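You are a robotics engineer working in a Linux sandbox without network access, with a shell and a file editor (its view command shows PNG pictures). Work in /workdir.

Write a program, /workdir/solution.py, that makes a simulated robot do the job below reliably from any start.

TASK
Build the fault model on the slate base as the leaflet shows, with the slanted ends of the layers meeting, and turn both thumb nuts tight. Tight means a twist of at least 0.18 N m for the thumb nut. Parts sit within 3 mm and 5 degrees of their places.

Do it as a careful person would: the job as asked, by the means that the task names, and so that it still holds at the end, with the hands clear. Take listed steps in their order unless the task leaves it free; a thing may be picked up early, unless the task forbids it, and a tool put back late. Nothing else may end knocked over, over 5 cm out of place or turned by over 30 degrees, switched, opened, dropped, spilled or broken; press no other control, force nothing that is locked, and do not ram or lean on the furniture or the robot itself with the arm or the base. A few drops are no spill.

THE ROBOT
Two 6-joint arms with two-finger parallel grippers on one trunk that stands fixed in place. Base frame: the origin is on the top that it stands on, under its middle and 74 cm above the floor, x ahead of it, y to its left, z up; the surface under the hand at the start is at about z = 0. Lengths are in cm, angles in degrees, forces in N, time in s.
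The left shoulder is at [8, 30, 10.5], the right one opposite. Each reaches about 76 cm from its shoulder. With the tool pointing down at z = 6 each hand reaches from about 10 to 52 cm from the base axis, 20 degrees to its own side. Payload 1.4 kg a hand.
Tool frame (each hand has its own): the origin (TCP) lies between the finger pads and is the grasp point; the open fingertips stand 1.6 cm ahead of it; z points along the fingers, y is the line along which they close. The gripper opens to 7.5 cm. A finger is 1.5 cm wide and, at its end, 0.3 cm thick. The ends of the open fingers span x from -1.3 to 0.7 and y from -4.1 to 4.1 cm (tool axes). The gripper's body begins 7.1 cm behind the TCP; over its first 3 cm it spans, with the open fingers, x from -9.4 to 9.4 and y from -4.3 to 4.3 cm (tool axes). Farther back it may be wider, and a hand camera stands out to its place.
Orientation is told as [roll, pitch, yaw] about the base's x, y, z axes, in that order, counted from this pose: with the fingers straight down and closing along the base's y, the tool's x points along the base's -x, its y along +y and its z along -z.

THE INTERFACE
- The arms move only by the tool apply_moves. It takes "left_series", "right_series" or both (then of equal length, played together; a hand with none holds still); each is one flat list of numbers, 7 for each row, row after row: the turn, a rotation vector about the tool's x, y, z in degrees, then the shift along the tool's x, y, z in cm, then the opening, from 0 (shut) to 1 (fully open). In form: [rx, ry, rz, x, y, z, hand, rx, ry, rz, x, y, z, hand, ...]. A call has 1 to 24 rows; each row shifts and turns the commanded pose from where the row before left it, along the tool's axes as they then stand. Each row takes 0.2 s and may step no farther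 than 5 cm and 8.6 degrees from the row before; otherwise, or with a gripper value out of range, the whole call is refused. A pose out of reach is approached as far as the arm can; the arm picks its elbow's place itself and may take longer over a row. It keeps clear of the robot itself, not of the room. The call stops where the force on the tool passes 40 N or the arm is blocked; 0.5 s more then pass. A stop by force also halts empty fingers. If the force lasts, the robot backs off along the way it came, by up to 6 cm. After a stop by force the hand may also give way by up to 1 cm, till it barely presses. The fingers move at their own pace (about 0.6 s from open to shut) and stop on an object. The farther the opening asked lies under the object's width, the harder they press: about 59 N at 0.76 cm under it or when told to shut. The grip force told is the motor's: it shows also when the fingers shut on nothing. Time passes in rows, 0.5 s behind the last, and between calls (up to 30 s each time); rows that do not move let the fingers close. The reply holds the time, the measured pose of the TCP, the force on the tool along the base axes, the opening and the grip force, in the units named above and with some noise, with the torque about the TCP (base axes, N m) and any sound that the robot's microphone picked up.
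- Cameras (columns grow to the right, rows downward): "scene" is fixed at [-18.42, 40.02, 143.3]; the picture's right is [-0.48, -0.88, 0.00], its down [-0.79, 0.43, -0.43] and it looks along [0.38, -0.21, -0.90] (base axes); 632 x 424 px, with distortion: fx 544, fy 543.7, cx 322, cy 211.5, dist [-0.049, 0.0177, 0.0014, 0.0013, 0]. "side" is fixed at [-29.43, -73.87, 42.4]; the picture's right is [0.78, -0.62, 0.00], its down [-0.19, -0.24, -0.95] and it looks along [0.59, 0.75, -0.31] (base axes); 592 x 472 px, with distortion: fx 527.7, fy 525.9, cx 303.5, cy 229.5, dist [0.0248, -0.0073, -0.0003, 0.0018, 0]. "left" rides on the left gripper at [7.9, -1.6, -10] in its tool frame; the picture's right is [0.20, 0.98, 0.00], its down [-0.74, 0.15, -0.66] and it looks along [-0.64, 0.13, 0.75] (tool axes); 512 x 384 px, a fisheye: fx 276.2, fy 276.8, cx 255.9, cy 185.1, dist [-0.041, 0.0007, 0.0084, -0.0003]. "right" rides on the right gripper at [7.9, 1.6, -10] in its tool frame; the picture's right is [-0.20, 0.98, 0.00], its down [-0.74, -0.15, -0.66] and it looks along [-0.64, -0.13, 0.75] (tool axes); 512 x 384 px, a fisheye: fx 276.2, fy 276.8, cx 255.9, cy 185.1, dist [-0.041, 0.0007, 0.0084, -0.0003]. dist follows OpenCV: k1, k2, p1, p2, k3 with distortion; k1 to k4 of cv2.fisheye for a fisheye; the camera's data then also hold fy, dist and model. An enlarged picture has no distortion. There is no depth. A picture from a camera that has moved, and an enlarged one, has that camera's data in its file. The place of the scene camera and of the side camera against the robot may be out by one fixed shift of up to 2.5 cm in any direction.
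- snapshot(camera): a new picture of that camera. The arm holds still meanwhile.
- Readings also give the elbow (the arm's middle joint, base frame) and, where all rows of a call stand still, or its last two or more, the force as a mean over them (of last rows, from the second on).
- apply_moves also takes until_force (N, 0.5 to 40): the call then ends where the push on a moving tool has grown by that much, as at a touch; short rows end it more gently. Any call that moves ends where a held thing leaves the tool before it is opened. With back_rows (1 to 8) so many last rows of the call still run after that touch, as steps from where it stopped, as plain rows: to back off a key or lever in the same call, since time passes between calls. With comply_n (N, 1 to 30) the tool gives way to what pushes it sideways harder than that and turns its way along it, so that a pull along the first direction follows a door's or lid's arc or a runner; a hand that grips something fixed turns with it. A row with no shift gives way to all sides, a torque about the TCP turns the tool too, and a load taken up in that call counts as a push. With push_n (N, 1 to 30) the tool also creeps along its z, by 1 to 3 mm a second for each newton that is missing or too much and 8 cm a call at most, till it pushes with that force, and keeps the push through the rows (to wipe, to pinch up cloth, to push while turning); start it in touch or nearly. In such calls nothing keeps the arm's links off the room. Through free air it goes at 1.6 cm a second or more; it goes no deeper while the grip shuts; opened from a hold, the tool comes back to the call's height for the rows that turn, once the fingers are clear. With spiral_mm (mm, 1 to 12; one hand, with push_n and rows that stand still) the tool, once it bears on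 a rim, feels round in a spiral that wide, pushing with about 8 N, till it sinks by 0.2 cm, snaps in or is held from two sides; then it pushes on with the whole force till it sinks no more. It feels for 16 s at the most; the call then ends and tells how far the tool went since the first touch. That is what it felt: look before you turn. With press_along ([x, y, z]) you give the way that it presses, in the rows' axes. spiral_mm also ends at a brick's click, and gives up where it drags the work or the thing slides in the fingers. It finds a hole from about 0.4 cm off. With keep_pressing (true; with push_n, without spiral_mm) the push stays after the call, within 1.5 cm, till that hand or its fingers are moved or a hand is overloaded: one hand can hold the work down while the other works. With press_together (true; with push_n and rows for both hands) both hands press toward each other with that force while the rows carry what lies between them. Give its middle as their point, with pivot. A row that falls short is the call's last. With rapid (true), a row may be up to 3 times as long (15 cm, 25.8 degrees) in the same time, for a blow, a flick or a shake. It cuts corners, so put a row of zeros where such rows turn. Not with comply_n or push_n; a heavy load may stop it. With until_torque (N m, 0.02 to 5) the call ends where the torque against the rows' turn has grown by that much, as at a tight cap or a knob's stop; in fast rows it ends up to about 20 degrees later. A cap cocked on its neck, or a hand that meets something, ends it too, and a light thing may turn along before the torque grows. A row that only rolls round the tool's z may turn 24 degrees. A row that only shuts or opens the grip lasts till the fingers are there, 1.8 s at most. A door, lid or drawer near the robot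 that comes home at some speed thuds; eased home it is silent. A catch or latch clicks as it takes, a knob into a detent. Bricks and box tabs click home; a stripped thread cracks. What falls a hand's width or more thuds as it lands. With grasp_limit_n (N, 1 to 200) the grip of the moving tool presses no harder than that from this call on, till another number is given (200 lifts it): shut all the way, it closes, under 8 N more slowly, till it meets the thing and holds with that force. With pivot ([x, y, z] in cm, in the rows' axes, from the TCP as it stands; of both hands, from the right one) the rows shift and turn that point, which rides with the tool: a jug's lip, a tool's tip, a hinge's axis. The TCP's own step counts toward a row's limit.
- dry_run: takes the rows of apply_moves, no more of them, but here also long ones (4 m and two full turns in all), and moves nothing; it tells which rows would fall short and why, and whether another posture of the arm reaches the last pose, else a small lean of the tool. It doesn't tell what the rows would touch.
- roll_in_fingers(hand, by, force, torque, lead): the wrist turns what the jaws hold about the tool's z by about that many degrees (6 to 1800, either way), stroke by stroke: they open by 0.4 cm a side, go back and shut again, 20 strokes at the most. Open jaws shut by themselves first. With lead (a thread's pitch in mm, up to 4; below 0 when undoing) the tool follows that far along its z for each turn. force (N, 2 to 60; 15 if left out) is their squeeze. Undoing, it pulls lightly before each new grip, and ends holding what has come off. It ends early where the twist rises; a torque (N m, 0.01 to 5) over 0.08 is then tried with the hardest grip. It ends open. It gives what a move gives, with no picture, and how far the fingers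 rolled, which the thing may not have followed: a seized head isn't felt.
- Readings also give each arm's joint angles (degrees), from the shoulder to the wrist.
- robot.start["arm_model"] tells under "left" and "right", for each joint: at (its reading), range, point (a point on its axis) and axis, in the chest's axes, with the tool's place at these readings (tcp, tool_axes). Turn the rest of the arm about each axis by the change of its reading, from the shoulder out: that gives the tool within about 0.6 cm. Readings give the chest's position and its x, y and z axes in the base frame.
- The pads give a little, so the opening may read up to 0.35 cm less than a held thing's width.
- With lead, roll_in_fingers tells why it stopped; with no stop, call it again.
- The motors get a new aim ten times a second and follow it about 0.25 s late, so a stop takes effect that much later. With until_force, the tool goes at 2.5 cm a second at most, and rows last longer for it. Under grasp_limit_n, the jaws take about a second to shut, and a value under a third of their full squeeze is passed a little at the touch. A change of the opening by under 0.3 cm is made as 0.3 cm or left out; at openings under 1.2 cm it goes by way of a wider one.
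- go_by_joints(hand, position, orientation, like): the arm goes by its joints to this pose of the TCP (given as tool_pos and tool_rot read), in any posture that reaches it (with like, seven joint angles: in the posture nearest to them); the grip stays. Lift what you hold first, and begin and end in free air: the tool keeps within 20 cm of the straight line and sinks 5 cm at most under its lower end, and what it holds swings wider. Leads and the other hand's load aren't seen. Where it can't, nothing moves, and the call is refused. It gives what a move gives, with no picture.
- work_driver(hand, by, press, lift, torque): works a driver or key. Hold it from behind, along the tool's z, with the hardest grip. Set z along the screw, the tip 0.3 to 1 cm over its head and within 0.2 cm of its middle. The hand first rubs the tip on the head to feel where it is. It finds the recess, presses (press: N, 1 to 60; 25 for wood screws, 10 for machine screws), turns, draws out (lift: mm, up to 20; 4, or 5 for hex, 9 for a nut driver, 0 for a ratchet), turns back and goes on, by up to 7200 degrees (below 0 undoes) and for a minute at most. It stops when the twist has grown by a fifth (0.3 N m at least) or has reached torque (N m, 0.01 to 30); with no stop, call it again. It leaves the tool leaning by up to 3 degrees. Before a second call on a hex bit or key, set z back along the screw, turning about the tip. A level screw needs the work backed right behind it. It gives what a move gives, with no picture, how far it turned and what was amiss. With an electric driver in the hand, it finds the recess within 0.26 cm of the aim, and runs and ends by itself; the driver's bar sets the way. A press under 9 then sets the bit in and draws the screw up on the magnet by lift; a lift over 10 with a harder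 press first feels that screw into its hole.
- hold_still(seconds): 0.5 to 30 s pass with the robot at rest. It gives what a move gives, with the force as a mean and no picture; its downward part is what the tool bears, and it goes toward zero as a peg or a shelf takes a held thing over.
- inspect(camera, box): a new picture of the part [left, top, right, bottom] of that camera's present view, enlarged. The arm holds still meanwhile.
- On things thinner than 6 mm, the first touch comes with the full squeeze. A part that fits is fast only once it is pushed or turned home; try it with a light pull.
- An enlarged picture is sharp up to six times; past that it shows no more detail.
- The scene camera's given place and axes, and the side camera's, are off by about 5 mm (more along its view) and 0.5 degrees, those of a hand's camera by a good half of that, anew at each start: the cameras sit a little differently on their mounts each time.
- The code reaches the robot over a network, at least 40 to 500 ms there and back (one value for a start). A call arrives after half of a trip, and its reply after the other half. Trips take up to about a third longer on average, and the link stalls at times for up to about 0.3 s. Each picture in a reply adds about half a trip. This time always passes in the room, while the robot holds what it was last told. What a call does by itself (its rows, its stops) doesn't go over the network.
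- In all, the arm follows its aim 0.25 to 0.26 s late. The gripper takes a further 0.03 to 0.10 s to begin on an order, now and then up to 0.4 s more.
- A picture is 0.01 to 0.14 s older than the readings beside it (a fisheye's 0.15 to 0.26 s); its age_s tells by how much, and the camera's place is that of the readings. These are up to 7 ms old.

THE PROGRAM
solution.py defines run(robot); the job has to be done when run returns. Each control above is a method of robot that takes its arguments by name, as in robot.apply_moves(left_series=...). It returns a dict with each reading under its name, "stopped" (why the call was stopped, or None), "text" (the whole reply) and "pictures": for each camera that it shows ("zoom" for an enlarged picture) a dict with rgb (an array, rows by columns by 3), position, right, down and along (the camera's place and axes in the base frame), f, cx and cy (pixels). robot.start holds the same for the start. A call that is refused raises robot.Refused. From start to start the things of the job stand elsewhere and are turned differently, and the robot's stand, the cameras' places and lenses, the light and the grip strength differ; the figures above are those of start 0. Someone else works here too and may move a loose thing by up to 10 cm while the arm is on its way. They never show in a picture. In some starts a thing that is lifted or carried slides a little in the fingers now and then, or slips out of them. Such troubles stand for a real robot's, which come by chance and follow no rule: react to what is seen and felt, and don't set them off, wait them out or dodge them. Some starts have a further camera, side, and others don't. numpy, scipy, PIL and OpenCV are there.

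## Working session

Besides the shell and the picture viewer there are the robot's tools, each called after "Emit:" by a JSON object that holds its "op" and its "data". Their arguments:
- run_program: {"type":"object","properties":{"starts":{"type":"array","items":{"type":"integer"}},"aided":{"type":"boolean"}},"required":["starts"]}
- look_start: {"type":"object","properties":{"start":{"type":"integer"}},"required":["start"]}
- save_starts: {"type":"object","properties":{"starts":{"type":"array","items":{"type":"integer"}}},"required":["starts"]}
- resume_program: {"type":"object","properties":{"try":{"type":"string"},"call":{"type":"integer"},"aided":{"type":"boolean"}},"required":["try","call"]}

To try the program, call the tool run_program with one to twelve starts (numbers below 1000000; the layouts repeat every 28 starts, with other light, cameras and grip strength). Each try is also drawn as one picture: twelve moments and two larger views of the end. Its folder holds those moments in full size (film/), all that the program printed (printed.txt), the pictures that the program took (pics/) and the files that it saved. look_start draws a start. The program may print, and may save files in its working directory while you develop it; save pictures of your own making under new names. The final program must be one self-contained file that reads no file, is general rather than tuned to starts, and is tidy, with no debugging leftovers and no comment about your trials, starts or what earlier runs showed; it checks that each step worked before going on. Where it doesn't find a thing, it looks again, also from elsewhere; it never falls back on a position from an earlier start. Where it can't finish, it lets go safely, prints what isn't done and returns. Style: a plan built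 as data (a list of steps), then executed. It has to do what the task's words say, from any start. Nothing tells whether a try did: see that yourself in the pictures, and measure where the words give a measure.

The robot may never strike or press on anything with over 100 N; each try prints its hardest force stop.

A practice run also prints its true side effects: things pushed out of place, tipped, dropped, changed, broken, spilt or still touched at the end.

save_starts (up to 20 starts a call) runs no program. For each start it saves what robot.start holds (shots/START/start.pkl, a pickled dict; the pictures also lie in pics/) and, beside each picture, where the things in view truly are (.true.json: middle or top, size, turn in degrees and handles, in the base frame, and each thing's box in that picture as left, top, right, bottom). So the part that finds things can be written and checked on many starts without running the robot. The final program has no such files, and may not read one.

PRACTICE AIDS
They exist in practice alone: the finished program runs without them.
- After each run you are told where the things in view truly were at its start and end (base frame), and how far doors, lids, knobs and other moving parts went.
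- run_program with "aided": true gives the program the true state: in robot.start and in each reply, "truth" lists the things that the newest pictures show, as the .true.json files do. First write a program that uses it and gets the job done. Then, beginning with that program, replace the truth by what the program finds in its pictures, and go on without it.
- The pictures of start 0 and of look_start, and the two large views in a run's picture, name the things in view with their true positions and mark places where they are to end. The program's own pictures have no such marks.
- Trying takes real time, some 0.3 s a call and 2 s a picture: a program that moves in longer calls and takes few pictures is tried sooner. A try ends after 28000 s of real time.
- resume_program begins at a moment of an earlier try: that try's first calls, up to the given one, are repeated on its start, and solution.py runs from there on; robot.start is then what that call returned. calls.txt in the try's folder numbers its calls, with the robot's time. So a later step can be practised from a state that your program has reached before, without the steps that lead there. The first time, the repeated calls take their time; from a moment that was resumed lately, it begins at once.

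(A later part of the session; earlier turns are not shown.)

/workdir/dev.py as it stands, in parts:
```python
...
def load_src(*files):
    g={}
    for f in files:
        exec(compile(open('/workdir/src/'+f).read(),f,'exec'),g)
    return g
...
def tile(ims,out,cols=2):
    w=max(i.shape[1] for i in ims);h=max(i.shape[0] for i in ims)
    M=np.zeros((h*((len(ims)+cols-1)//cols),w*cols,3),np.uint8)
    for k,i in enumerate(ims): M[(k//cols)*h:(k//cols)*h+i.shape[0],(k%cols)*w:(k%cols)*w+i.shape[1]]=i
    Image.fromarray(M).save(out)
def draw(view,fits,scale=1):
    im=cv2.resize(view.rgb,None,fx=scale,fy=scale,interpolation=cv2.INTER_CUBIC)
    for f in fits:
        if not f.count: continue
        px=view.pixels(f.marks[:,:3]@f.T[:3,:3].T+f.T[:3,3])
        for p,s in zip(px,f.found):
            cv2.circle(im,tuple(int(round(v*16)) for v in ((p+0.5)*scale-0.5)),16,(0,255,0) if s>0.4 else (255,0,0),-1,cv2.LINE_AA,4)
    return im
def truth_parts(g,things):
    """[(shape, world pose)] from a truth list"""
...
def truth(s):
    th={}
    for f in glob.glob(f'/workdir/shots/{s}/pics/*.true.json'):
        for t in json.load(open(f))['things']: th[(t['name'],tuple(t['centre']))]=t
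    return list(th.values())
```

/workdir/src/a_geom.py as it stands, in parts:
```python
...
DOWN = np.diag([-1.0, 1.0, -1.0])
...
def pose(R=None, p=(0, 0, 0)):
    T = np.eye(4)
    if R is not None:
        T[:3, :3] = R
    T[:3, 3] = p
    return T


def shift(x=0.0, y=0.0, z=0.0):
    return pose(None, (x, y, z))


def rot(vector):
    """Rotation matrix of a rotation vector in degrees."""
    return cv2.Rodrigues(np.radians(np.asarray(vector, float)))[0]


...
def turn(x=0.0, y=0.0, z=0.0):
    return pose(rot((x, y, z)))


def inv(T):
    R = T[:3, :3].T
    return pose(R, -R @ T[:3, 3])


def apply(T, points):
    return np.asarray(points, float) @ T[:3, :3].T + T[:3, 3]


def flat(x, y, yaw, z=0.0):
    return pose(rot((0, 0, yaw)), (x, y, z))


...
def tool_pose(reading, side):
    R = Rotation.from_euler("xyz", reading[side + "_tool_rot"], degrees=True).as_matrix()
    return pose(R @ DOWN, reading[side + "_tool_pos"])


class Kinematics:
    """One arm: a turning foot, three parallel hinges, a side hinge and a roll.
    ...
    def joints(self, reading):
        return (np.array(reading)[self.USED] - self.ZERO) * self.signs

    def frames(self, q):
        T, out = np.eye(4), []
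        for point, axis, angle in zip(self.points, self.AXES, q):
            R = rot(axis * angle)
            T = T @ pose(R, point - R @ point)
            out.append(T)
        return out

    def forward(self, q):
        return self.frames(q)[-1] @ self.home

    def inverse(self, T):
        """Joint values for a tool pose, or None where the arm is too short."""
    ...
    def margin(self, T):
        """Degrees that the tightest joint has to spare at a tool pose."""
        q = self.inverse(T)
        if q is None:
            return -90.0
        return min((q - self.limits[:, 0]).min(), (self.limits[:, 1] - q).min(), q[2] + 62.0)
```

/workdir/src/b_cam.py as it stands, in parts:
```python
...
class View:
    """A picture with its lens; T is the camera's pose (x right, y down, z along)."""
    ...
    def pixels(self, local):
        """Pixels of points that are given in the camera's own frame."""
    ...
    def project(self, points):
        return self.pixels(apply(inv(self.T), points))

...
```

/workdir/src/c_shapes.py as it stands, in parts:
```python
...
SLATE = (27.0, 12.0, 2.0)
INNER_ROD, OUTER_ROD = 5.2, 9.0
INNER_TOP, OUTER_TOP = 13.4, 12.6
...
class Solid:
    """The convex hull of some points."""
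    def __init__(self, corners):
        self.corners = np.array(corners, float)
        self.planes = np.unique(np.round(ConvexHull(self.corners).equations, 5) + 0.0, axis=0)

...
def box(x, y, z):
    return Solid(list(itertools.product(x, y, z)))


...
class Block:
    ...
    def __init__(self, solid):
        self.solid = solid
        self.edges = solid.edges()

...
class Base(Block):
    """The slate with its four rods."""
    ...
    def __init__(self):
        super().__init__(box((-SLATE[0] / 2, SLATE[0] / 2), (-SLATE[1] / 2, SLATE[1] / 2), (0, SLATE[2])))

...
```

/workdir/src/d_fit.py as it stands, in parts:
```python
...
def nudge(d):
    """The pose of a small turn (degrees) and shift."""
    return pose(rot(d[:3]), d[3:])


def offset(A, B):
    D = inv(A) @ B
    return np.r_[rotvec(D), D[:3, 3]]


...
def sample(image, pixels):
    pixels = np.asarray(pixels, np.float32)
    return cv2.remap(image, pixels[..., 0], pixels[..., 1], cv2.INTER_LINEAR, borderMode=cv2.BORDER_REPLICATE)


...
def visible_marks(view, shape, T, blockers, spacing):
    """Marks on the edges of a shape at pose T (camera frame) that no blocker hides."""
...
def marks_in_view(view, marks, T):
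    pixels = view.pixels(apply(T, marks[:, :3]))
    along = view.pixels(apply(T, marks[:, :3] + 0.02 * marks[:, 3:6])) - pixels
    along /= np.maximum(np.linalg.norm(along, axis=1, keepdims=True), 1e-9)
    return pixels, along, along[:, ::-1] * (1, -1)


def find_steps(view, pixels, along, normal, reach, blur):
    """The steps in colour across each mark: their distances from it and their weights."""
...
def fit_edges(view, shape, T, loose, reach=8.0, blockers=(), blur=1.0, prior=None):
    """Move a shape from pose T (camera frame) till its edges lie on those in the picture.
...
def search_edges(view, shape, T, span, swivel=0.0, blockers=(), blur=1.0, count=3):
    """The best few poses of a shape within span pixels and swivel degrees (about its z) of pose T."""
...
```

View /tmp/007_start15.png

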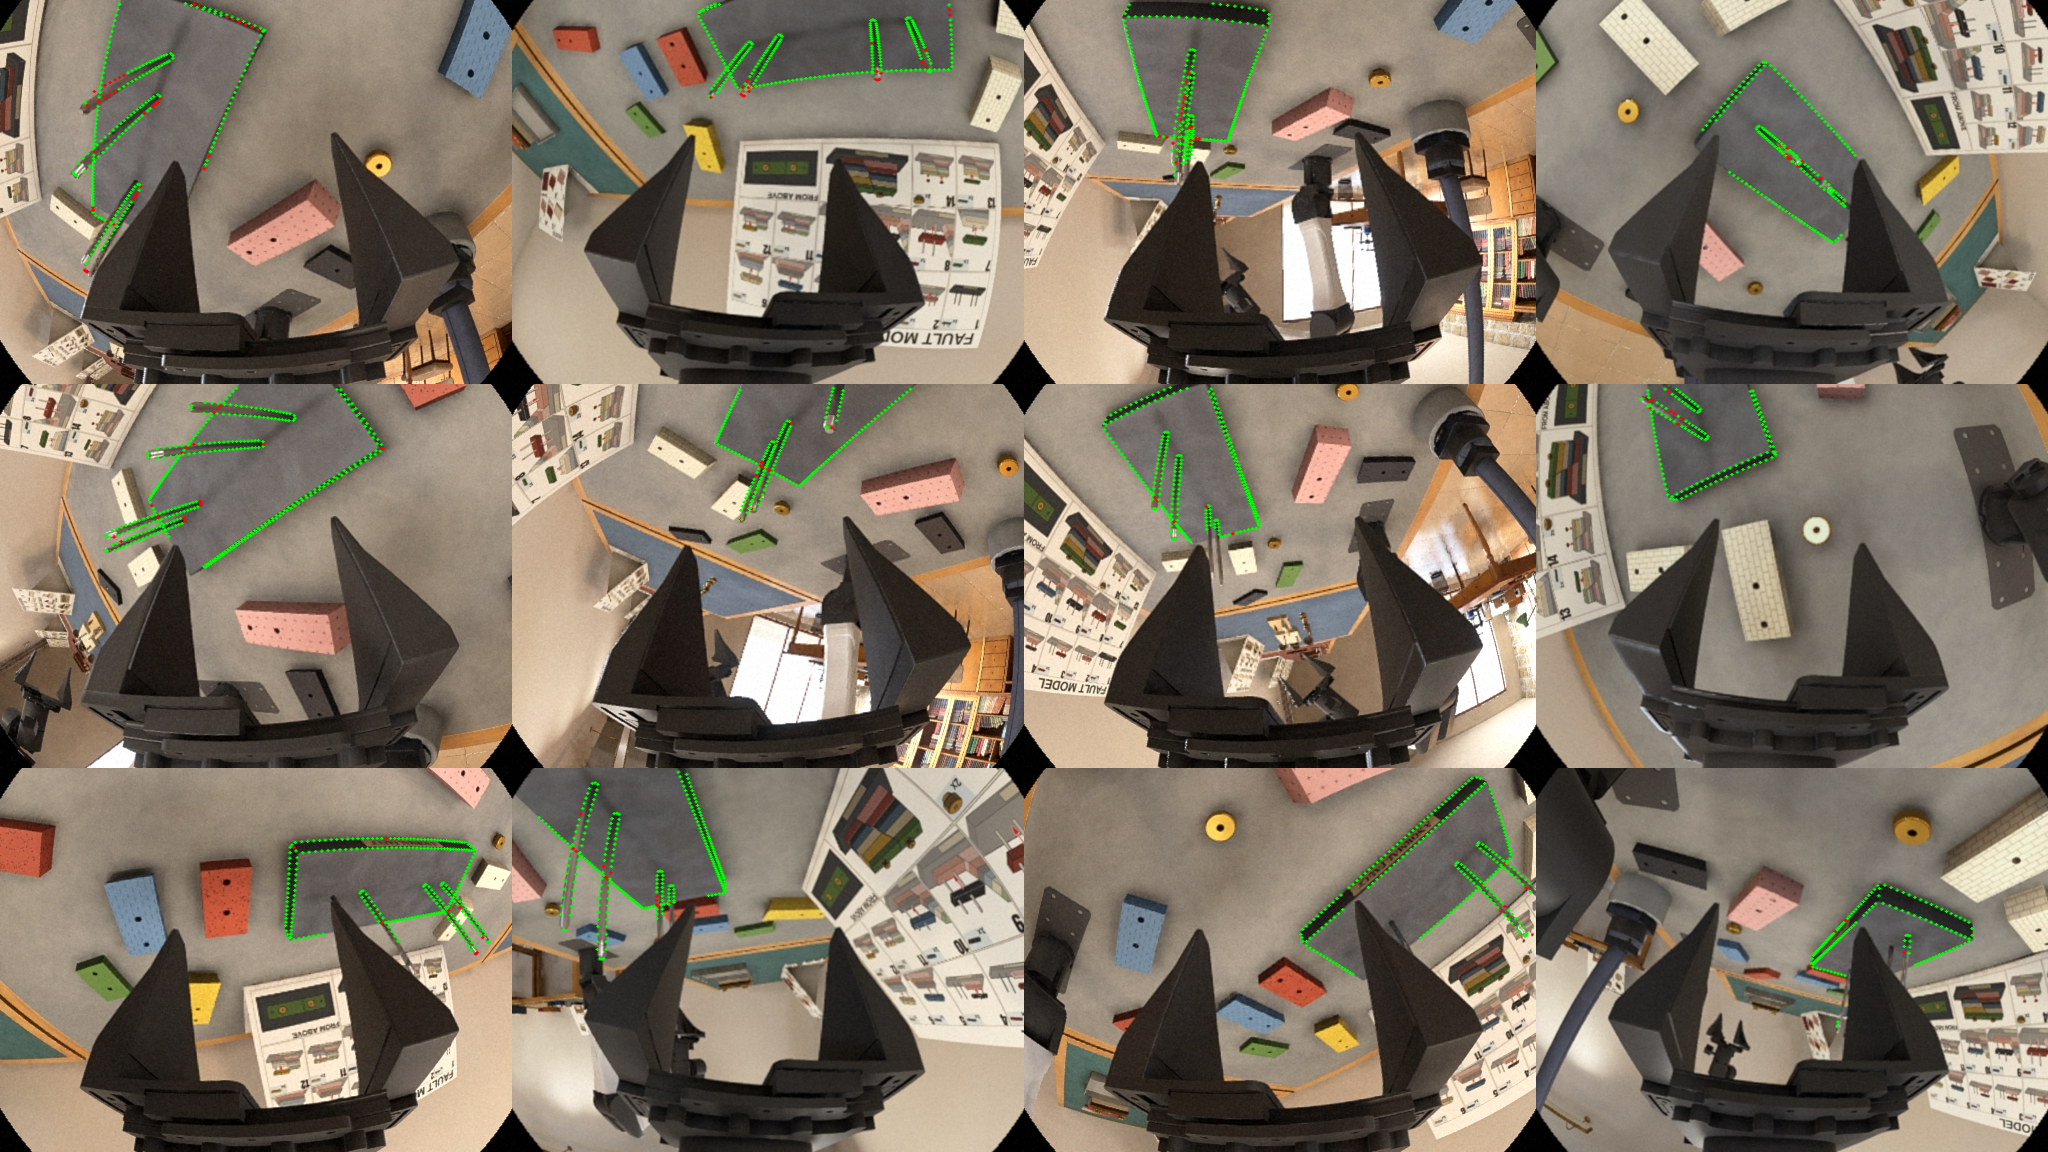

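```bash
cd /workdir; cat > /tmp/m2.py <<'E'
import sys,time; sys.path.insert(0,'/workdir')
from dev import *
g=load_src('a_geom.py','b_cam.py','c_shapes.py','d_fit.py','e_room.py'); globals().update(g)
def grav(K,q):
    F=K.frames(q); T=F[-1]@K.home
    pts=[(apply(F[1],(K.points[1]+K.points[2])/2),1.3,1),(apply(F[2],(K.points[2]+K.points[3])/2),1.0,2),(apply(F[3],(K.points[3]+K.points[4])/2),0.45,3),(apply(F[4],K.points[4]),0.4,4),(apply(T,(-3.5,0,-9)),0.7,5)]
    tau=np.zeros(6)
    for j in range(6):
        p=apply(F[j],K.points[j]); a=F[j][:3,:3]@K.AXES[j]
        for c,m,l in pts:
            if l>=j: tau[j]+=np.cross(c-p,(0,0,-m*9.81))@a/100
    return tau
for run in ('007_start19','007_start15'):
  res,W,st=pickle.load(open(f'/tmp/{run}.pkl','rb'))
  for side in('left','right'):
    K=Kinematics(st['arm_model'][side],np.array(st['chest position']))
    R=[x for x in res if x[0]==side]
    Q=np.array([K.joints(x[1][side+'_joint angles']) for x in R]); 
    Q=np.array([K.inverse(tool_pose(x[1],side)) for x in R])
    TAU=np.array([grav(K,q) for q in Q]); DIR=np.sign(np.diff(Q,axis=0,prepend=Q[:1]))
    M=[inv(K.forward(q))@x[2] for q,x in zip(Q,R)]
    S=[np.linalg.cholesky(np.linalg.inv(np.linalg.inv(x[4])+np.diag([.1,.1,.1,.03,.03,.03])**2)).T for x in R]
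    # direct joint errors
    M0=M[0]
    E=np.array([K.inverse(W@inv(x[3])@inv(m))-q for x,m,q in zip(R,M,Q)])
    print(run,side,'mean',E.mean(0),'std',E.std(0), 'tau',TAU.mean(0),TAU.std(0))
    for name,use in (('off',[]),('off+sag',[0]),('off+sag+dir',[0,1]),('off+sag+sign',[0,2]),('off+sag+gain',[0,3]),('all',[0,1,2,3])):
        feats=[TAU,DIR,np.tanh(TAU/0.05),Q/50]
        def f(p,raw=False):
            out=[]
            dq=p[:6]+sum(p[15+6*i:21+6*i]*feats[u] for i,u in enumerate(use))+0*Q
            Wb=W@nudge(np.r_[0,0,p[12],p[13],p[14],0])
            for x,q,d,m,s in zip(R,Q,dq,M,S):
                C=K.forward(q+d)@m@nudge(p[6:12])
                e=offset(x[3],inv(C)@Wb)
                out.append(np.r_[e[:3],e[3:]+np.cross(np.radians(e[:3]),(0,0,13))] if raw else s@e)
            if raw: return np.array(out)
            return np.r_[np.concatenate(out),p[:6]/3,p[6:9]/0.3,p[9:12]/0.3,p[12]/0.3,p[13:15]/0.03,p[15:]/3]
        r=least_squares(f,np.zeros(15+6*len(use)),loss='soft_l1')
        print('  ',name,'cost %.0f'%r.cost,'mad',1.48*np.median(np.abs(f(r.x,True)),0))
        if name in('off+sag','all'): print('      ',r.x[:6],r.x[6:12],r.x[12:15],*r.x[15:].reshape(-1,6))
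E
python3 /tmp/m2.py
```

```text
007_start19 left mean [-3.51 -1.86  1.   -1.04  4.17  3.7 ] std [1.68 1.77 1.99 1.57 1.94 1.61] tau [ 0.    5.43  5.45  0.47  0.04 -0.01] [0.   2.23 0.29 0.28 0.18 0.02]
   off cost 598 mad [1.45 0.61 0.36 0.14 0.23 0.21]
   off+sag cost 575 mad [1.4  0.63 0.35 0.15 0.25 0.16]
       [-1.82  0.31 -1.85 -2.2   1.85  0.94] [-0.11  0.26  0.29 -0.2   0.   -0.86] [-1.48  0.64  0.08] [-0.    0.05  0.34 -0.56 -0.68  0.15]
   off+sag+dir cost 525 mad [1.41 0.55 0.32 0.1  0.27 0.17]
   off+sag+sign cost 566 mad [1.27 0.63 0.36 0.14 0.21 0.16]
   off+sag+gain cost 549 mad [1.23 0.64 0.3  0.17 0.21 0.16]
   all cost 490 mad [1.29 0.57 0.33 0.12 0.21 0.13]
       [-0.86 -0.98 -0.38 -1.95  1.85  0.66] [ 0.01  0.29  0.29 -0.17 -0.01 -0.83] [-1.33  0.16  0.07] [ 0.    0.3   0.26 -0.09  2.35  0.  ] [-0.15 -0.05  0.02 -0.02  0.03 -0.06] [ 0.   -0.98 -0.38  0.05  0.03  0.08] [ 0.67 -0.5   0.56  0.75  1.31  0.08]
007_start19 right mean [-0.45  2.43 -1.94  3.21 -1.71  3.47] std [1.21 1.32 2.22 1.47 0.87 1.54] tau [ 0.    4.64  5.38  0.4  -0.02  0.  ] [0.   2.34 0.26 0.26 0.18 0.02]
   off cost 454 mad [0.72 0.36 0.27 0.14 0.18 0.1 ]
   off+sag cost 390 mad [0.65 0.38 0.32 0.11 0.13 0.14]
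       [ 0.06  0.32  0.01  3.59 -1.52  2.31] [-0.11 -0.01 -0.12  0.41 -0.01  0.1 ] [-0.58  0.02 -1.17] [-0.    0.01 -0.03  0.96  0.75 -0.4 ]
   off+sag+dir cost 355 mad [0.6  0.37 0.24 0.09 0.1  0.14]
   off+sag+sign cost 390 mad [0.65 0.39 0.32 0.11 0.13 0.14]
   off+sag+gain cost 368 mad [0.53 0.38 0.26 0.12 0.11 0.14]
   all cost 321 mad [0.48 0.29 0.2  0.1  0.09 0.13]
       [-0.06 -0.37 -0.71  3.56 -1.48  2.2 ] [ 0.06 -0.1  -0.26  0.48  0.17 -0.03] [-0.61  0.02 -1.29] [-0.    0.14  0.36  0.99  0.68  0.56] [-0.16  0.01  0.03  0.01 -0.03 -0.06] [ 0.   -0.37 -0.71  0.04  0.06 -0.31] [ 0.18 -0.19  0.47  1.19  0.17 -0.1 ]
007_start15 left mean [-1.89 -0.46 -0.45  0.83  2.99 -3.74] std [1.39 1.46 1.4  1.1  0.98 1.27] tau [0.   4.3  5.28 0.32 0.05 0.  ] [0.   2.09 0.3  0.31 0.18 0.02]
   off cost 310 mad [0.71 0.45 0.18 0.12 0.12 0.15]
   off+sag cost 291 mad [0.62 0.41 0.19 0.11 0.11 0.14]
       [-0.91  0.28 -1.8   0.07  1.84 -5.75] [-0.06  0.21  0.18  0.12  0.05 -0.55] [-1.13 -0.24 -0.04] [ 0.    0.01  0.28  0.01 -0.01  0.82]
   off+sag+dir cost 256 mad [0.63 0.47 0.15 0.1  0.11 0.14]
   off+sag+sign cost 284 mad [0.54 0.41 0.2  0.11 0.11 0.15]
   off+sag+gain cost 276 mad [0.56 0.5  0.19 0.12 0.1  0.15]
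   all cost 235 mad [0.5  0.46 0.16 0.09 0.08 0.14]
       [-1.11 -1.39  0.13 -0.19  1.84 -5.84] [ 0.03  0.22  0.18  0.13  0.1  -0.58] [-1.32 -0.11 -0.04] [-0.    0.63 -0.15  0.06  1.85 -0.33] [-0.13  0.   -0.    0.02 -0.01 -0.03] [ 0.   -1.39  0.13  0.16  0.11 -0.46] [-0.09 -4.13  0.26  0.09  0.99 -0.13]
007_start15 right mean [-0.96  0.86  0.58  0.29  1.38 -0.08] std [0.93 1.22 1.83 1.74 0.87 1.  ] tau [ 0.    5.56  5.45  0.48 -0.07  0.  ] [0.   1.79 0.27 0.27 0.14 0.02]
   off cost 520 mad [1.21 0.54 0.27 0.17 0.21 0.23]
   off+sag cost 485 mad [0.94 0.45 0.2  0.16 0.18 0.25]
       [-1.22 -0.35 -2.02  1.21  1.61 -0.96] [ 0.4  -0.04 -0.06  0.25 -0.2   0.7 ] [-1.1  -0.07  0.03] [ 0.    0.07  0.41  0.22  0.49 -3.42]
   off+sag+dir cost 450 mad [0.88 0.39 0.21 0.13 0.15 0.21]
   off+sag+sign cost 466 mad [0.83 0.48 0.23 0.15 0.15 0.25]
   off+sag+gain cost 466 mad [0.97 0.39 0.25 0.18 0.17 0.19]
   all cost 408 mad [0.88 0.31 0.26 0.14 0.16 0.17]
       [-1.57 -1.23  0.14  1.41  1.64 -1.08] [ 0.37 -0.06 -0.09  0.28 -0.31  0.81] [-1.25 -0.01  0.  ] [-0.    0.41 -0.05  0.72  0.82  0.07] [-0.13  0.05  0.04  0.02 -0.04 -0.07] [-0.   -1.23  0.14  0.22  0.09 -0.32] [ 0.32 -1.56  0.63  0.47  0.21 -0.01]
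```

```bash
cd /workdir; cat > ba.py <<'E'
import sys,time; sys.path.insert(0,'/workdir')
from dev import *
g=load_src('a_geom.py','b_cam.py','c_shapes.py','d_fit.py','e_room.py'); globals().update(g)
def gripper_blockers(opening,Tc):
    y=opening/2
    out=[]
    for s in(-1,1):
        out.append((Solid([(x,s*(y+t),z) for x,z,th in((0.6,1.6,0.3),(-0.7,1.6,0.3),(0.9,-7,2.3),(-9.4,-7,2.3)) for t in(0,th)]),Tc,0.4))
    out.append((box((-9.4,0.9),(-4.5,4.5),(-20,-6.6)),Tc,0.4))
    return out
def adj(T):
    R,p=T[:3,:3],T[:3,3]; A=np.zeros((6,6)); A[:3,:3]=A[3:,3:]=R; A[3:,:3]=np.cross(np.eye(3),p)@R*np.pi/180; return A
def measure(v,C,parts,bl,reach):
    out=[]
    for k,(sh,W) in enumerate(parts):
        T=inv(C)@W
        if apply(T,sh.middle)[2]<3 or np.linalg.norm(apply(T,sh.middle))>55: continue
        b=bl+[(s2.solid,inv(C)@W2,0.1) for s2,W2 in parts if s2 is not sh]
        f=fit_edges(v,sh,T,(.7,.7,1,.3,.3,.3),reach,b)
        if f.count>25 and f.score>0.6: out.append((k,f,T))
    return out
def solve(Cs,Ws,obs,W0):
    # linear BA in world-frame twists
    n=len(Cs);m=len(Ws); N=6*n+6*m
    for it in range(4):
        H=np.zeros((N,N));b=np.zeros(N)
        for i,k,Tm,I in obs:
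            e=offset(Tm,inv(Cs[i])@Ws[k]); c=e@I@e; w=1/(1+c/20)
            J=np.c_[-adj(inv(Ws[k])@Cs[i]),np.eye(6)]; idx=np.r_[6*i:6*i+6,6*n+6*k:6*n+6*k+6]
            H[np.ix_(idx,idx)]+=w*J.T@I@J; b[idx]-=w*J.T@I@e
        for k in range(m):
            s=np.array([.001,.001,.3,.06,.06,.001])**-2; idx=np.r_[6*n+6*k:6*n+6*k+6]
            H[idx,idx]+=s; b[idx]-=s*offset(W0[k],Ws[k])
        d=np.linalg.solve(H+1e-2*np.eye(N),b)
        Cs=[C@nudge(d[6*i:6*i+6]) for i,C in enumerate(Cs)]; Ws=[W@nudge(d[6*n+6*k:6*n+6*k+6]) for k,W in enumerate(Ws)]
    return Cs,Ws,[np.linalg.inv(np.linalg.inv(H+1e-2*np.eye(N))[6*i:6*i+6,6*i:6*i+6]) for i in range(0)],H
if __name__=='__main__':
  run=sys.argv[1]
  data,zooms,st=pickle.load(open(f'/workdir/runs/{run}/cal.pkl','rb'))
  res,W,_=pickle.load(open(f'/tmp/{run}.pkl','rb'))
  parts=truth_parts(g,st['truth']); W0=[w for s,w in parts]
  Cs=[W@inv(x[3]) for x in res]; V=[View(p) for s,r,p in data]
  BL=[gripper_blockers(7.5,inv(v.T)@tool_pose(r,s)) for v,(s,r,p) in zip(V,data)]
  for reach in (9,5,3):
    obs=[];allf=[]
    for i,v in enumerate(V):
        ms=measure(v,Cs[i],parts,BL[i],reach); allf.append(ms)
        for k,f,T in ms:
            # remove the prior's pull
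            S=np.diag(np.array((.7,.7,1,.3,.3,.3))**-2); I=f.information
            obs.append((i,k,f.T@nudge(np.linalg.solve(I+0.05*S,S@offset(T,f.T))*0.95),I))
    Cs,Ws,_,H=solve(Cs,[w for s,w in parts],obs,W0); parts=[(s,w) for (s,_),w in zip(parts,Ws)]
    chi=np.array([(k,(lambda e:e@I@e)(offset(Tm,inv(Cs[i])@Ws[k]))) for i,k,Tm,I in obs])
    print(reach,len(obs),'chi',np.array([np.median(chi[chi[:,0]==k,1]) for k in range(len(parts)) if (chi[:,0]==k).any()]))
  print(np.array([offset(a,b)[2:5] for a,b in zip(W0,Ws)]).T)
  pickle.dump(([(s,r,v.T,C,H[6*i:6*i+6,6*i:6*i+6]) for i,((s,r,p),v,C) in enumerate(zip(data,V,Cs))],Ws,st),open(f'/tmp/{run}_ba.pkl','wb'))
  E=np.array([offset(inv(C)@Ws[0],x[3]) for C,x in zip(Cs,res)]); print('base-only vs joint',np.median(E,0),1.48*np.median(np.abs(E),0))
E
(python3 ba.py 007_start19 > /tmp/o1 2>&1 &  python3 ba.py 007_start15 >/tmp/o2 2>&1; wait); cat /tmp/o1 /tmp/o2
```

```text
9 375 chi [18.48  5.26  2.01  3.74  1.85  3.27  7.57  7.73  2.76  1.13  5.25  3.22  5.26]
5 370 chi [18.44  5.41  2.14  3.57  1.39  3.46  7.15  5.75  1.47  1.1   4.94  3.12  4.97]
3 369 chi [18.54  4.6   2.13  3.23  1.48  3.25  7.03  4.7   1.41  1.11  4.44  3.17  4.67]
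[[-0.22 -0.28  0.04 -0.35 -0.38 -0.01 -0.28  0.24  0.14 -0.19 -0.42 -0.29 -0.13]
 [ 0.    0.04 -0.09 -0.14 -0.06  0.14  0.1   0.03 -0.13  0.09 -0.07  0.16 -0.06]
 [ 0.08  0.03  0.01  0.06 -0.12 -0.09 -0.1  -0.12  0.14  0.11 -0.04  0.    0.02]]
base-only vs joint [-0.12 -0.1  -0.04  0.01 -0.01  0.01] [0.36 0.32 0.26 0.05 0.06 0.11]
9 378 chi [24.11  5.14  1.47  4.5   2.38  4.06  3.07  6.33  3.1   1.92  6.    2.46  2.03]
5 375 chi [25.16  4.07  1.25  3.7   1.58  3.64  5.01  5.98  2.    1.63  4.65  2.33  1.88]
3 376 chi [25.2   4.21  1.53  3.79  1.47  3.39  5.14  6.03  2.1   1.46  4.46  2.34  1.88]
[[-0.42  0.27  0.14  0.3   0.05 -0.22 -0.05 -0.3   0.02 -0.35 -0.06 -0.05 -0.22]
 [-0.05  0.06  0.15 -0.06 -0.09  0.04  0.03 -0.05  0.1   0.05  0.12  0.1  -0.06]
 [ 0.12  0.03  0.05 -0.06  0.11  0.06  0.07  0.03 -0.03 -0.04  0.04 -0.07 -0.1 ]]
base-only vs joint [-0.09 -0.02 -0.05  0.    0.   -0.01] [0.35 0.4  0.21 0.08 0.07 0.13]
```

```bash
cd /workdir; cat > /tmp/m3.py <<'E'
import sys; sys.path.insert(0,'/workdir')
from ba import *
ims=[]
for run in ('007_start19','007_start15'):
  data,zooms,st=pickle.load(open(f'/workdir/runs/{run}/cal.pkl','rb'))
  for t,p in zooms:
    if 'nut' in t['name']: continue
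    sh,W=truth_parts(g,[t])[0]; v=View(p); T=inv(v.T)@W
    c=search_edges(v,sh,T,70,3,blur=3)
    f=max((fit_edges(v,sh,P,(.5,.5,5,2,2,2),10,blur=1.3) for P in c),key=lambda f:f.score)
    if f.score<0.85: continue
    if 'layer' in t['name']:
        out=[]
        for x in (0,3.8):
            xs=np.arange(-.6,.601,.02); G=np.stack(np.meshgrid(x+xs,xs),-1); P=np.dstack([G,0*G[...,0]+sh.top])
            im=sample(v.rgb.astype(np.float32),v.pixels(apply(f.T,P))).mean(2)
            bg=np.median(im[np.hypot(G[...,0]-x,G[...,1])>0.5]); lo=np.percentile(im,8)
            m=(im<(bg+lo)/2)&(np.hypot(G[...,0]-x,G[...,1])<0.5)
            out+=[G[m][:,0].mean()-x,G[m][:,1].mean(),np.sqrt(m.sum()*.0004/np.pi)]
        print('%-20s'%sh.name,'%.2f'%f.score,np.round(out,3).tolist(),'dz %.2f'%offset(T,f.T)[5])
    else:
        print('slate dz',offset(T,f.T)[5]); ims.append(draw(v,[f],2))
  # rods from the bundle
  res,Ws,st=pickle.load(open(f'/tmp/{run}_ba.pkl','rb'))
  rows=[]
  for (s,r,p),(_,_,Tc,C,H) in zip(data,res):
    v=View(p); T=inv(C)@Ws[0]; bl=gripper_blockers(7.5,inv(v.T)@tool_pose(r,s))
    m=visible_marks(v,Base(),T,bl,5); px,al,no=marks_in_view(v,m,T); wh,we=find_steps(v,px,al,no,3,1)
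    J=np.stack([((v.pixels(apply(T,m[:,:3]+d))-px)*no).sum(1)/.01 for d in .01*np.eye(3)],1)
    rows.append(np.c_[m,wh[:,0],we[:,0],J])
  A=np.vstack(rows); A=A[A[:,8]>0.5]
  def rob(M,y):
    r=least_squares(lambda p:np.r_[M@p-y,p*0.1],np.zeros(M.shape[1]),loss='cauchy',f_scale=0.4); return np.round(r.x,3)
  for x in(-9,-5.2,5.2,9):
    a=A[(np.abs(A[:,0]-x)<0.4)&(np.abs(A[:,1])<0.4)]; b=a[np.abs(a[:,5])>0.9]
    rad=np.c_[b[:,0]-x,b[:,1]]/0.3
    tip=a[(np.abs(a[:,5])<0.1)&(a[:,2]>10)]
    print('rod',x,'dx,dy,dr',rob(np.c_[b[:,9:11],(b[:,9:11]*rad).sum(1)],b[:,7]),'tip dz',rob(tip[:,11:12],tip[:,7]))
  for ax,val in((0,13.5),(0,-13.5),(1,6),(1,-6)):
    for z in(0,2):
      a=A[(np.abs(A[:,ax]-val)<0.01)&(np.abs(A[:,2]-z)<0.01)]
      if len(a)>50: print(ax,val,z,rob(a[:,[9+ax,11]],a[:,7]),end='; ')
  print()
tile(ims,'/tmp/a.png',2)
E
python3 /tmp/m3.py
```

```text
slate dz 2.0289636177558634
left pink layer      0.89 [0.014, -0.004, 0.368, 0.024, -0.006, 0.367] dz 2.12
left red layer       0.95 [0.015, -0.006, 0.367, 0.02, -0.002, 0.366] dz 1.93
left black layer     0.91 [-0.016, 0.005, 0.375, -0.007, 0.003, 0.373] dz 2.10
left blue layer      0.91 [-0.014, -0.006, 0.371, 0.003, -0.003, 0.37] dz 1.63
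left cream layer     0.94 [-0.021, 0.002, 0.368, -0.014, -0.001, 0.368] dz 2.08
left green layer     0.90 [-0.024, -0.002, 0.375, 0.003, 0.001, 0.376] dz 1.44
right red layer      0.95 [-0.032, 0.007, 0.372, -0.008, 0.012, 0.369] dz 1.57
right black layer    0.95 [-0.024, 0.012, 0.364, -0.012, 0.014, 0.362] dz 1.67
right blue layer     0.89 [-0.006, -0.003, 0.365, -0.001, -0.001, 0.366] dz 1.99
right cream layer    0.87 [-0.005, 0.007, 0.359, -0.003, 0.005, 0.359] dz 2.29
right yellow layer   0.96 [0.002, -0.003, 0.359, -0.004, 0.001, 0.361] dz 2.33
right green layer    0.87 [-0.013, -0.006, 0.371, 0.002, -0.004, 0.372] dz 1.87
rod -9 dx,dy,dr [-0.04 -0.04 -0.05] tip dz [-0.07]
rod -5.2 dx,dy,dr [-0.04 -0.05 -0.04] tip dz [-0.01]
rod 5.2 dx,dy,dr [ 0.01 -0.04 -0.04] tip dz [-0.04]
rod 9 dx,dy,dr [ 0.03 -0.03 -0.03] tip dz [0.]
0 13.5 0 [-0.24 -0.33]; 0 13.5 2 [0.01 0.08]; 0 -13.5 0 [-0.04  0.19]; 0 -13.5 2 [-0.03 -0.01]; 1 6 2 [-0.04  0.01]; 1 -6 0 [-0.01  0.12]; 1 -6 2 [-0.02  0.04]; 
slate dz 1.0846648668609618
left pink layer      0.91 [0.007, -0.005, 0.373, 0.015, -0.005, 0.373] dz 1.10
left red layer       0.96 [-0.002, -0.006, 0.377, 0.006, -0.009, 0.377] dz 0.89
left black layer     0.94 [-0.004, 0.005, 0.38, 0.007, 0.003, 0.38] dz 0.81
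left blue layer      0.90 [-0.01, -0.009, 0.376, 0.002, -0.008, 0.375] dz 0.71
left cream layer     0.91 [-0.018, 0.0, 0.374, -0.008, -0.002, 0.374] dz 1.18
left green layer     0.93 [-0.007, -0.009, 0.379, 0.008, -0.009, 0.379] dz 1.00
right red layer      0.96 [-0.015, -0.001, 0.38, 0.003, 0.005, 0.38] dz 0.77
right black layer    0.87 [-0.013, 0.011, 0.372, 0.004, 0.008, 0.372] dz 0.56
right blue layer     0.96 [-0.005, -0.001, 0.37, 0.001, -0.002, 0.369] dz 1.08
right cream layer    0.88 [0.001, 0.004, 0.361, -0.006, 0.003, 0.363] dz 1.41
right yellow layer   0.96 [-0.001, -0.001, 0.366, -0.004, 0.002, 0.366] dz 1.59
right green layer    0.89 [0.005, -0.003, 0.376, 0.003, 0.001, 0.377] dz 1.16
rod -9 dx,dy,dr [-0.02 -0.02 -0.04] tip dz [-0.07]
rod -5.2 dx,dy,dr [-0.03 -0.02 -0.03] tip dz [-0.04]
rod 5.2 dx,dy,dr [ 0.02 -0.01 -0.03] tip dz [-0.05]
rod 9 dx,dy,dr [ 0.03 -0.03 -0.03] tip dz [-0.04]
0 13.5 0 [0.05 0.21]; 0 13.5 2 [0.03 0.09]; 0 -13.5 0 [-0.03  0.21]; 0 -13.5 2 [-0.03  0.05]; 1 6 0 [-0.11 -0.26]; 1 6 2 [-0.04  0.01]; 1 -6 0 [0.   0.12]; 1 -6 2 [-0.    0.06]; 
```

```bash
cd /workdir; sed -i 's/^HOLE_RADIUS = .*/HOLE_RADIUS = 0.375/; s/^ROD_RADIUS = .*/ROD_RADIUS = 0.275/; s/^INNER_TOP, OUTER_TOP = .*/INNER_TOP, OUTER_TOP = 13.37, 12.57/' src/c_shapes.py
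python3 - <<'E'
s=open('/workdir/src/c_shapes.py').read()
s=s.replace("super().__init__(box((-SLATE[0] / 2, SLATE[0] / 2), (-SLATE[1] / 2, SLATE[1] / 2), (0, SLATE[2])))","x, y = SLATE[0] / 2 - SLATE_BEVEL, SLATE[1] / 2 - SLATE_BEVEL\n        super().__init__(box((-x, x), (-y, y), (SLATE_FEET, SLATE[2])))")
s=s.replace("INNER_ROD, OUTER_ROD = 5.2","SLATE_BEVEL, SLATE_FEET = 0.03, 0.12\nINNER_ROD, OUTER_ROD = 5.2")
open('/workdir/src/c_shapes.py','w').write(s)
E
(python3 ba.py 007_start19 > /tmp/o1 2>&1 &  python3 ba.py 007_start15 >/tmp/o2 2>&1; wait); grep '^3' /tmp/o1 /tmp/o2
cat > /tmp/m2.py <<'E'
import sys,time; sys.path.insert(0,'/workdir')
from ba import *
def grav(K,q):
    F=K.frames(q); T=F[-1]@K.home
    pts=[(apply(F[1],(K.points[1]+K.points[2])/2),1.3,1),(apply(F[2],(K.points[2]+K.points[3])/2),1.0,2),(apply(F[3],(K.points[3]+K.points[4])/2),0.45,3),(apply(F[4],K.points[4]),0.4,4),(apply(T,(-3.5,0,-9)),0.7,5)]
    tau=np.zeros(6)
    for j in range(6):
        p=apply(F[j],K.points[j]); a=F[j][:3,:3]@K.AXES[j]
        for c,m,l in pts:
            if l>=j: tau[j]+=np.cross(c-p,(0,0,-m*9.81))@a/100
    return tau
for run in ('007_start19','007_start15'):
  res,Ws,st=pickle.load(open(f'/tmp/{run}_ba.pkl','rb'))
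  for side in('left','right'):
    K=Kinematics(st['arm_model'][side],np.array(st['chest position']))
    R=[x for x in res if x[0]==side]
    Q=np.array([K.inverse(tool_pose(x[1],side)) for x in R])
    TAU=np.array([grav(K,q) for q in Q]); DIR=np.sign(np.diff(Q,axis=0,prepend=Q[:1]))
    M=[inv(K.forward(q))@x[2] for q,x in zip(Q,R)]
    S=[np.linalg.cholesky(np.linalg.inv(np.linalg.inv(x[4])+np.diag([.1,.1,.1,.03,.03,.03])**2)).T for x in R]
    print(run,side)
    for name,use,world in (('off',[],0),('off+sag',[0],0),('off+sag+dir',[0,1],0),('off+sag+sign',[0,2],0),('off+sag+gain',[0,3],0),('sag+dir+world',[0,1],1),('all',[0,1,2,3],1)):
        feats=[TAU,DIR,np.tanh(TAU/0.05),Q/50]
        def f(p,raw=False):
            out=[]
            dq=p[:6]+sum(p[18+6*i:24+6*i]*feats[u] for i,u in enumerate(use))+0*Q
            Wb=shift(*K.foot)@nudge(p[12:18])@shift(*-K.foot)
            for x,q,d,m,s in zip(R,Q,dq,M,S):
                C=Wb@K.forward(q+d)@m@nudge(p[6:12])
                e=offset(x[3],C)
                out.append(np.r_[e[:3],e[3:]+np.cross(np.radians(e[:3]),(0,0,13))] if raw else s@e)
            if raw: return np.array(out)
            return np.r_[np.concatenate(out),p[:6]/3,p[6:9]/0.3,p[9:12]/0.3,p[12:18]/(1 if world else .01),p[18:]/3]
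        r=least_squares(f,np.zeros(18+6*len(use)),loss='soft_l1')
        print('  %-14s'%name,'cost %.0f'%r.cost,'mad',1.48*np.median(np.abs(f(r.x,True)),0))
        if name in('sag+dir+world',): print('      ',r.x[:6],r.x[6:12],r.x[12:18],*r.x[18:].reshape(-1,6))
E
python3 /tmp/m2.py
```

```text
/tmp/o1:3 371 chi [12.95  3.47  2.11  3.97  1.47  1.96  8.03  5.38  1.07  0.98  3.45  3.02  5.32]
/tmp/o2:3 378 chi [19.22  2.66  1.06  4.42  1.56  2.87  3.31  6.86  2.3   1.44  3.65  2.06  2.1 ]
007_start19 left
  off            cost 478 mad [0.18 0.24 0.23 0.07 0.07 0.07]
  off+sag        cost 460 mad [0.19 0.22 0.18 0.07 0.08 0.07]
  off+sag+dir    cost 437 mad [0.19 0.16 0.13 0.05 0.06 0.05]
  off+sag+sign   cost 458 mad [0.2  0.23 0.18 0.07 0.09 0.07]
  off+sag+gain   cost 452 mad [0.2  0.2  0.15 0.08 0.07 0.07]
  sag+dir+world  cost 201 mad [0.17 0.13 0.09 0.04 0.05 0.05]
       [-0.4   1.19 -0.52 -2.53  1.64  0.9 ] [-0.09  0.04  0.03  0.   -0.29 -0.45] [-0.11 -1.63 -0.04 -0.97 -0.07  0.09] [0.   0.03 0.09 0.26 0.94 1.09] [-0.11  0.02  0.01  0.   -0.01 -0.03]
  all            cost 190 mad [0.18 0.1  0.08 0.04 0.06 0.04]
007_start19 right
  off            cost 409 mad [0.25 0.22 0.13 0.12 0.11 0.1 ]
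  off+sag        cost 368 mad [0.25 0.22 0.13 0.11 0.1  0.07]
  off+sag+dir    cost 338 mad [0.25 0.2  0.13 0.09 0.09 0.09]
  off+sag+sign   cost 366 mad [0.25 0.22 0.13 0.11 0.11 0.06]
  off+sag+gain   cost 355 mad [0.28 0.23 0.13 0.09 0.1  0.08]
  sag+dir+world  cost 140 mad [0.17 0.12 0.08 0.05 0.06 0.05]
       [ 0.55  0.41  0.18  4.53 -1.34  2.04] [-0.11  0.03 -0.06  0.35  0.21 -0.04] [-0.18 -0.52  0.06  1.69 -0.01 -0.63] [ 0.    0.01 -0.17  0.63  0.88  1.17] [-0.14 -0.03  0.02 -0.01 -0.01  0.02]
  all            cost 133 mad [0.12 0.13 0.09 0.05 0.07 0.04]
007_start15 left
  off            cost 270 mad [0.24 0.21 0.19 0.08 0.06 0.09]
  off+sag        cost 241 mad [0.23 0.21 0.13 0.06 0.06 0.09]
  off+sag+dir    cost 218 mad [0.2  0.17 0.11 0.05 0.06 0.07]
  off+sag+sign   cost 234 mad [0.18 0.16 0.11 0.07 0.06 0.08]
  off+sag+gain   cost 236 mad [0.24 0.21 0.11 0.07 0.07 0.07]
  sag+dir+world  cost 104 mad [0.12 0.13 0.08 0.05 0.04 0.05]
       [-0.35  0.18 -0.31 -0.13  1.74 -5.63] [-0.21  0.1   0.06  0.22  0.03 -0.51] [-0.01 -0.79 -0.04  0.12 -0.59 -0.15] [0.   0.05 0.09 0.4  0.71 1.75] [-0.14 -0.05 -0.02  0.01 -0.03 -0.02]
  all            cost 96 mad [0.09 0.09 0.08 0.04 0.05 0.05]
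007_start15 right
  off            cost 353 mad [0.23 0.29 0.2  0.14 0.14 0.06]
  off+sag        cost 320 mad [0.22 0.25 0.13 0.11 0.12 0.08]
  off+sag+dir    cost 286 mad [0.2  0.25 0.12 0.09 0.07 0.07]
  off+sag+sign   cost 314 mad [0.22 0.23 0.13 0.11 0.13 0.08]
  off+sag+gain   cost 307 mad [0.17 0.26 0.16 0.13 0.14 0.07]
  sag+dir+world  cost 122 mad [0.11 0.14 0.06 0.04 0.04 0.03]
       [-0.43  0.44  0.09  1.09  2.03 -1.21] [ 0.16  0.15  0.1   0.15 -0.16  0.69] [-0.23 -1.01 -0.05  0.66 -0.42 -0.22] [-0.    0.03  0.03  0.27  0.43  0.07] [-0.13  0.03  0.04  0.02 -0.04 -0.03]
  all            cost 115 mad [0.13 0.12 0.07 0.04 0.04 0.02]
```

```bash
cd /workdir; cat > /tmp/k.py <<'E'
import sys; sys.path.insert(0,'/workdir')
from ba import *
d=pickle.load(open(f'/workdir/shots/0/start.pkl','rb'))
KS={s:Kinematics(d['arm_model'][s],np.array(d['chest position'])) for s in('left','right')}
for s in range(28):
  b=[t for t in truth(s) if t['name']=='slate base'][0]
  yaw=b['yaw'] if b['yaw']>0 else b['yaw']+180
  B=flat(*b['centre'][:2],yaw)
  out=[]
  for sg in(1,-1):
    p=apply(B,(sg*5.2,0,14.1)); row=''
    for beta in (0,10,20,30,40):
        best=0
        for side,K in KS.items():
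            ok=[K.margin(pose(rot((0,0,a))@DOWN,p)@turn(y=-beta))>3 for a in range(-180,180,5)]
            if sum(ok)>best: best=sum(ok); bs=side[0]
        row+='%4d%s'%(best*5,bs if best else ' ')
    row+='  entry'
    for side,K in KS.items():
      for flip,betas in((0,range(20,41,5)),(0,range(-40,20,5)),(1,range(-45,41,5))):
        m,be=max((K.margin(B@turn(z=0 if sg>0 else 180)@shift(7.5,0,15.6)@turn(z=0 if flip else 180)@pose(DOWN)@turn(y=-beta)),beta) for beta in betas)
        row+=' %3d@%-3d'%(m,be) if m>-9 else '     .  '
    out.append(row)
  print('%2d'%s,' |'.join(out))
E
python3 /tmp/k.py
```

```text
 0   80l 185l 175l 170l 165l  entry  25@40    9@15   16@-45     .       .       .   |   0    0  130l 145l 150l  entry     .       .    34@40   14@40      .     9@-40
 1   80r 180r 175r 170r 165r  entry  23@40      .       .       .    14@-40  23@40  | 240r 220r 190r 180r 170r  entry     .       .       .     4@20    4@15    6@-25
 2  245r 225r 190r 180r 170r  entry  43@40      .       .       .    18@-40  24@40  | 245r 235r 200r 180r 170r  entry     .       .       .     5@20    5@10    6@-15
 3  160l 205l 185l 175l 165l  entry  21@40    9@15   25@-45     .       .    14@40  |   0  110l 150l 160l 160l  entry     .    -7@-35  34@40   32@40    3@15   -4@-35
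 4  115l 200l 180l 170l 170l  entry   5@30    4@15    7@-35     .       .       .   |  10l 140l 160l 160l 160l  entry     .    11@-40  23@40   30@40      .       .  
 5  245l 235l 195l 185l 175l  entry  10@35    8@15   11@-35     .       .       .   | 140l 205l 185l 175l 165l  entry     .     4@-40  31@40      .       .    -5@-30
 6  245l 225l 190l 180l 170l  entry  14@40    9@15   17@-45     .       .    -5@40  |  50l 165l 165l 165l 165l  entry     .     0@-40  32@40   36@40    0@15      .  
 7  100r 185r 175r 175r 165r  entry  40@40      .       .       .    16@-40  23@40  | 245r 220r 190r 175r 170r  entry     .       .       .     4@20    4@15    5@-20
 8  245l 230l 195l 180l 170l  entry   1@20    4@-10   4@5       .       .       .   | 245l 220l 190l 180l 170l  entry  -8@20   19@-40  16@40   31@40      .       .  
 9  160l 210l 185l 175l 170l  entry   0@20    2@-10   2@5       .       .       .   | 100l 190l 180l 170l 170l  entry     .    17@-40  14@40   32@40      .       .  
10  245r 235r 195r 180r 170r  entry  38@40      .       .       .    20@-40  23@40  | 245r 235r 200r 180r 170r  entry     .       .       .     4@20    5@5     5@-10
11   95l 185l 175l 170l 165l  entry  28@40   10@15   11@-45     .       .    30@40  |   0  110r 150r 160r 160r  entry     .       .    36@40   28@40    6@15    5@-45
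12   80l 185l 175l 170l 165l  entry  19@40    7@15   24@-45     .       .     0@40  |   0    0  135l 150l 155l  entry     .    -6@-30  31@40   29@40   -1@15   -1@-35
13   10l 140l 160l 165l 165l  entry  34@40    9@15   -1@-40     .    -7@-30  28@40  |  10r 140r 160r 160r 160r  entry     .       .    35@40   20@40    5@15   20@-45
14   90l 185l 175l 170l 165l  entry  30@40   11@15    8@-45     .    -7@-25     .   |   0    0  125l 145l 150l  entry     .       .    37@40   14@40      .    14@-45
15  200l 215l 190l 175l 170l  entry  26@40   12@15   16@-45     .       .    26@40  |   0  105l 155l 155l 155l  entry     .       .    38@40   30@40    6@15    1@-40
16  240l 230l 190l 180l 170l  entry   8@30    7@15    9@-30     .       .       .   | 115l 200l 180l 170l 170l  entry     .     8@-40  28@40   34@40      .       .  
17  245l 235l 195l 185l 175l  entry   6@20    6@15    7@-20     .       .       .   | 240l 220l 190l 180l 170l  entry     .    14@-40  26@40   43@40   -2@15      .  
18  155r 205r 185r 175r 165r  entry  35@40      .       .       .     8@-40  29@40  | 245r 235r 200r 180r 170r  entry     .       .       .     8@30    7@15    9@-30
19    0  115l 150l 160l 160l  entry  35@40    9@15   -5@-35     .    -6@-30  31@40  |  70r 175r 175r 165r 165r  entry     .       .    31@40   19@40    7@15   23@-45
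20  245l 230l 195l 180l 170l  entry  19@40   11@15   22@-45     .       .     9@40  |  65l 180l 170l 170l 165l  entry     .    -7@-35  37@40   34@40    2@15   -7@-35
21   10r 135r 160r 165r 160r  entry  42@40      .       .       .    17@-40  13@40  |  65r 175r 175r 165r 165r  entry     .       .       .    -2@20    0@0     0@-5 
22    0    0   80l 125l 140l  entry  11@40      .    15@-45     .       .       .   |   0    0   90r 130r 140r  entry     .    -5@-30     .    17@40      .    10@-45
23  165l 210l 185l 175l 170l  entry  25@40   11@15   18@-45     .       .    26@40  |   0   95l 145l 155l 155l  entry     .       .    37@40   32@40    6@15    0@-40
24   90l 190l 175l 170l 165l  entry  16@40    7@15   20@-45     .       .    21@40  |   0   55l 145l 155l 155l  entry     .    -2@-35  30@40   36@40    6@15      .  
25  100r 185r 175r 175r 165r  entry  44@40   13@15      .       .    -5@-35  36@40  | 245r 235r 195r 180r 170r  entry     .       .    38@40   17@40   10@15   18@-45
26    0  125r 155r 160r 160l  entry  30@40    5@15    2@-40     .       .    40@40  | 245r 225r 190r 180r 170r  entry     .       .    26@40   28@40   13@15   14@-45
27  245l 235l 195l 185l 175l  entry   2@20    5@-10   5@5       .       .       .   | 245l 235l 195l 180l 170l  entry  -7@20   19@-40  18@40   24@40      .       .  
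```

```bash
cd /workdir; cat > /tmp/m.py <<'E'
import sys; sys.path.insert(0,'/workdir')
from ba import *
ims=[]
xs=np.arange(-7,3,0.025); zs=np.arange(-8,3,0.025)
for side in('left','right'):
  for sg in(-1,1):
    acc=[]
    for s in range(28):
        d=pickle.load(open(f'/workdir/shots/{s}/start.pkl','rb')); v=View(d['pictures'][side]); T=tool_pose(d,side)
        X,Z=np.meshgrid(xs,zs); P=np.dstack([X,0*X+sg*3.75,Z])
        acc.append(sample(v.rgb,v.project(apply(T,P))))
    im=np.clip(np.median(acc,0)*1.5,0,255).astype(np.uint8)
    for x in range(-7,3):
        for z in range(-8,3): cv2.circle(im,(int((x+7)*40),int((z+8)*40)),2 if x and z else 3,(255,255,0) if x and z else (255,0,0),-1)
    ims.append(im)
tile(ims,'/tmp/a.png',4)
E
python3 /tmp/m.py
```

```text
(no output)
```

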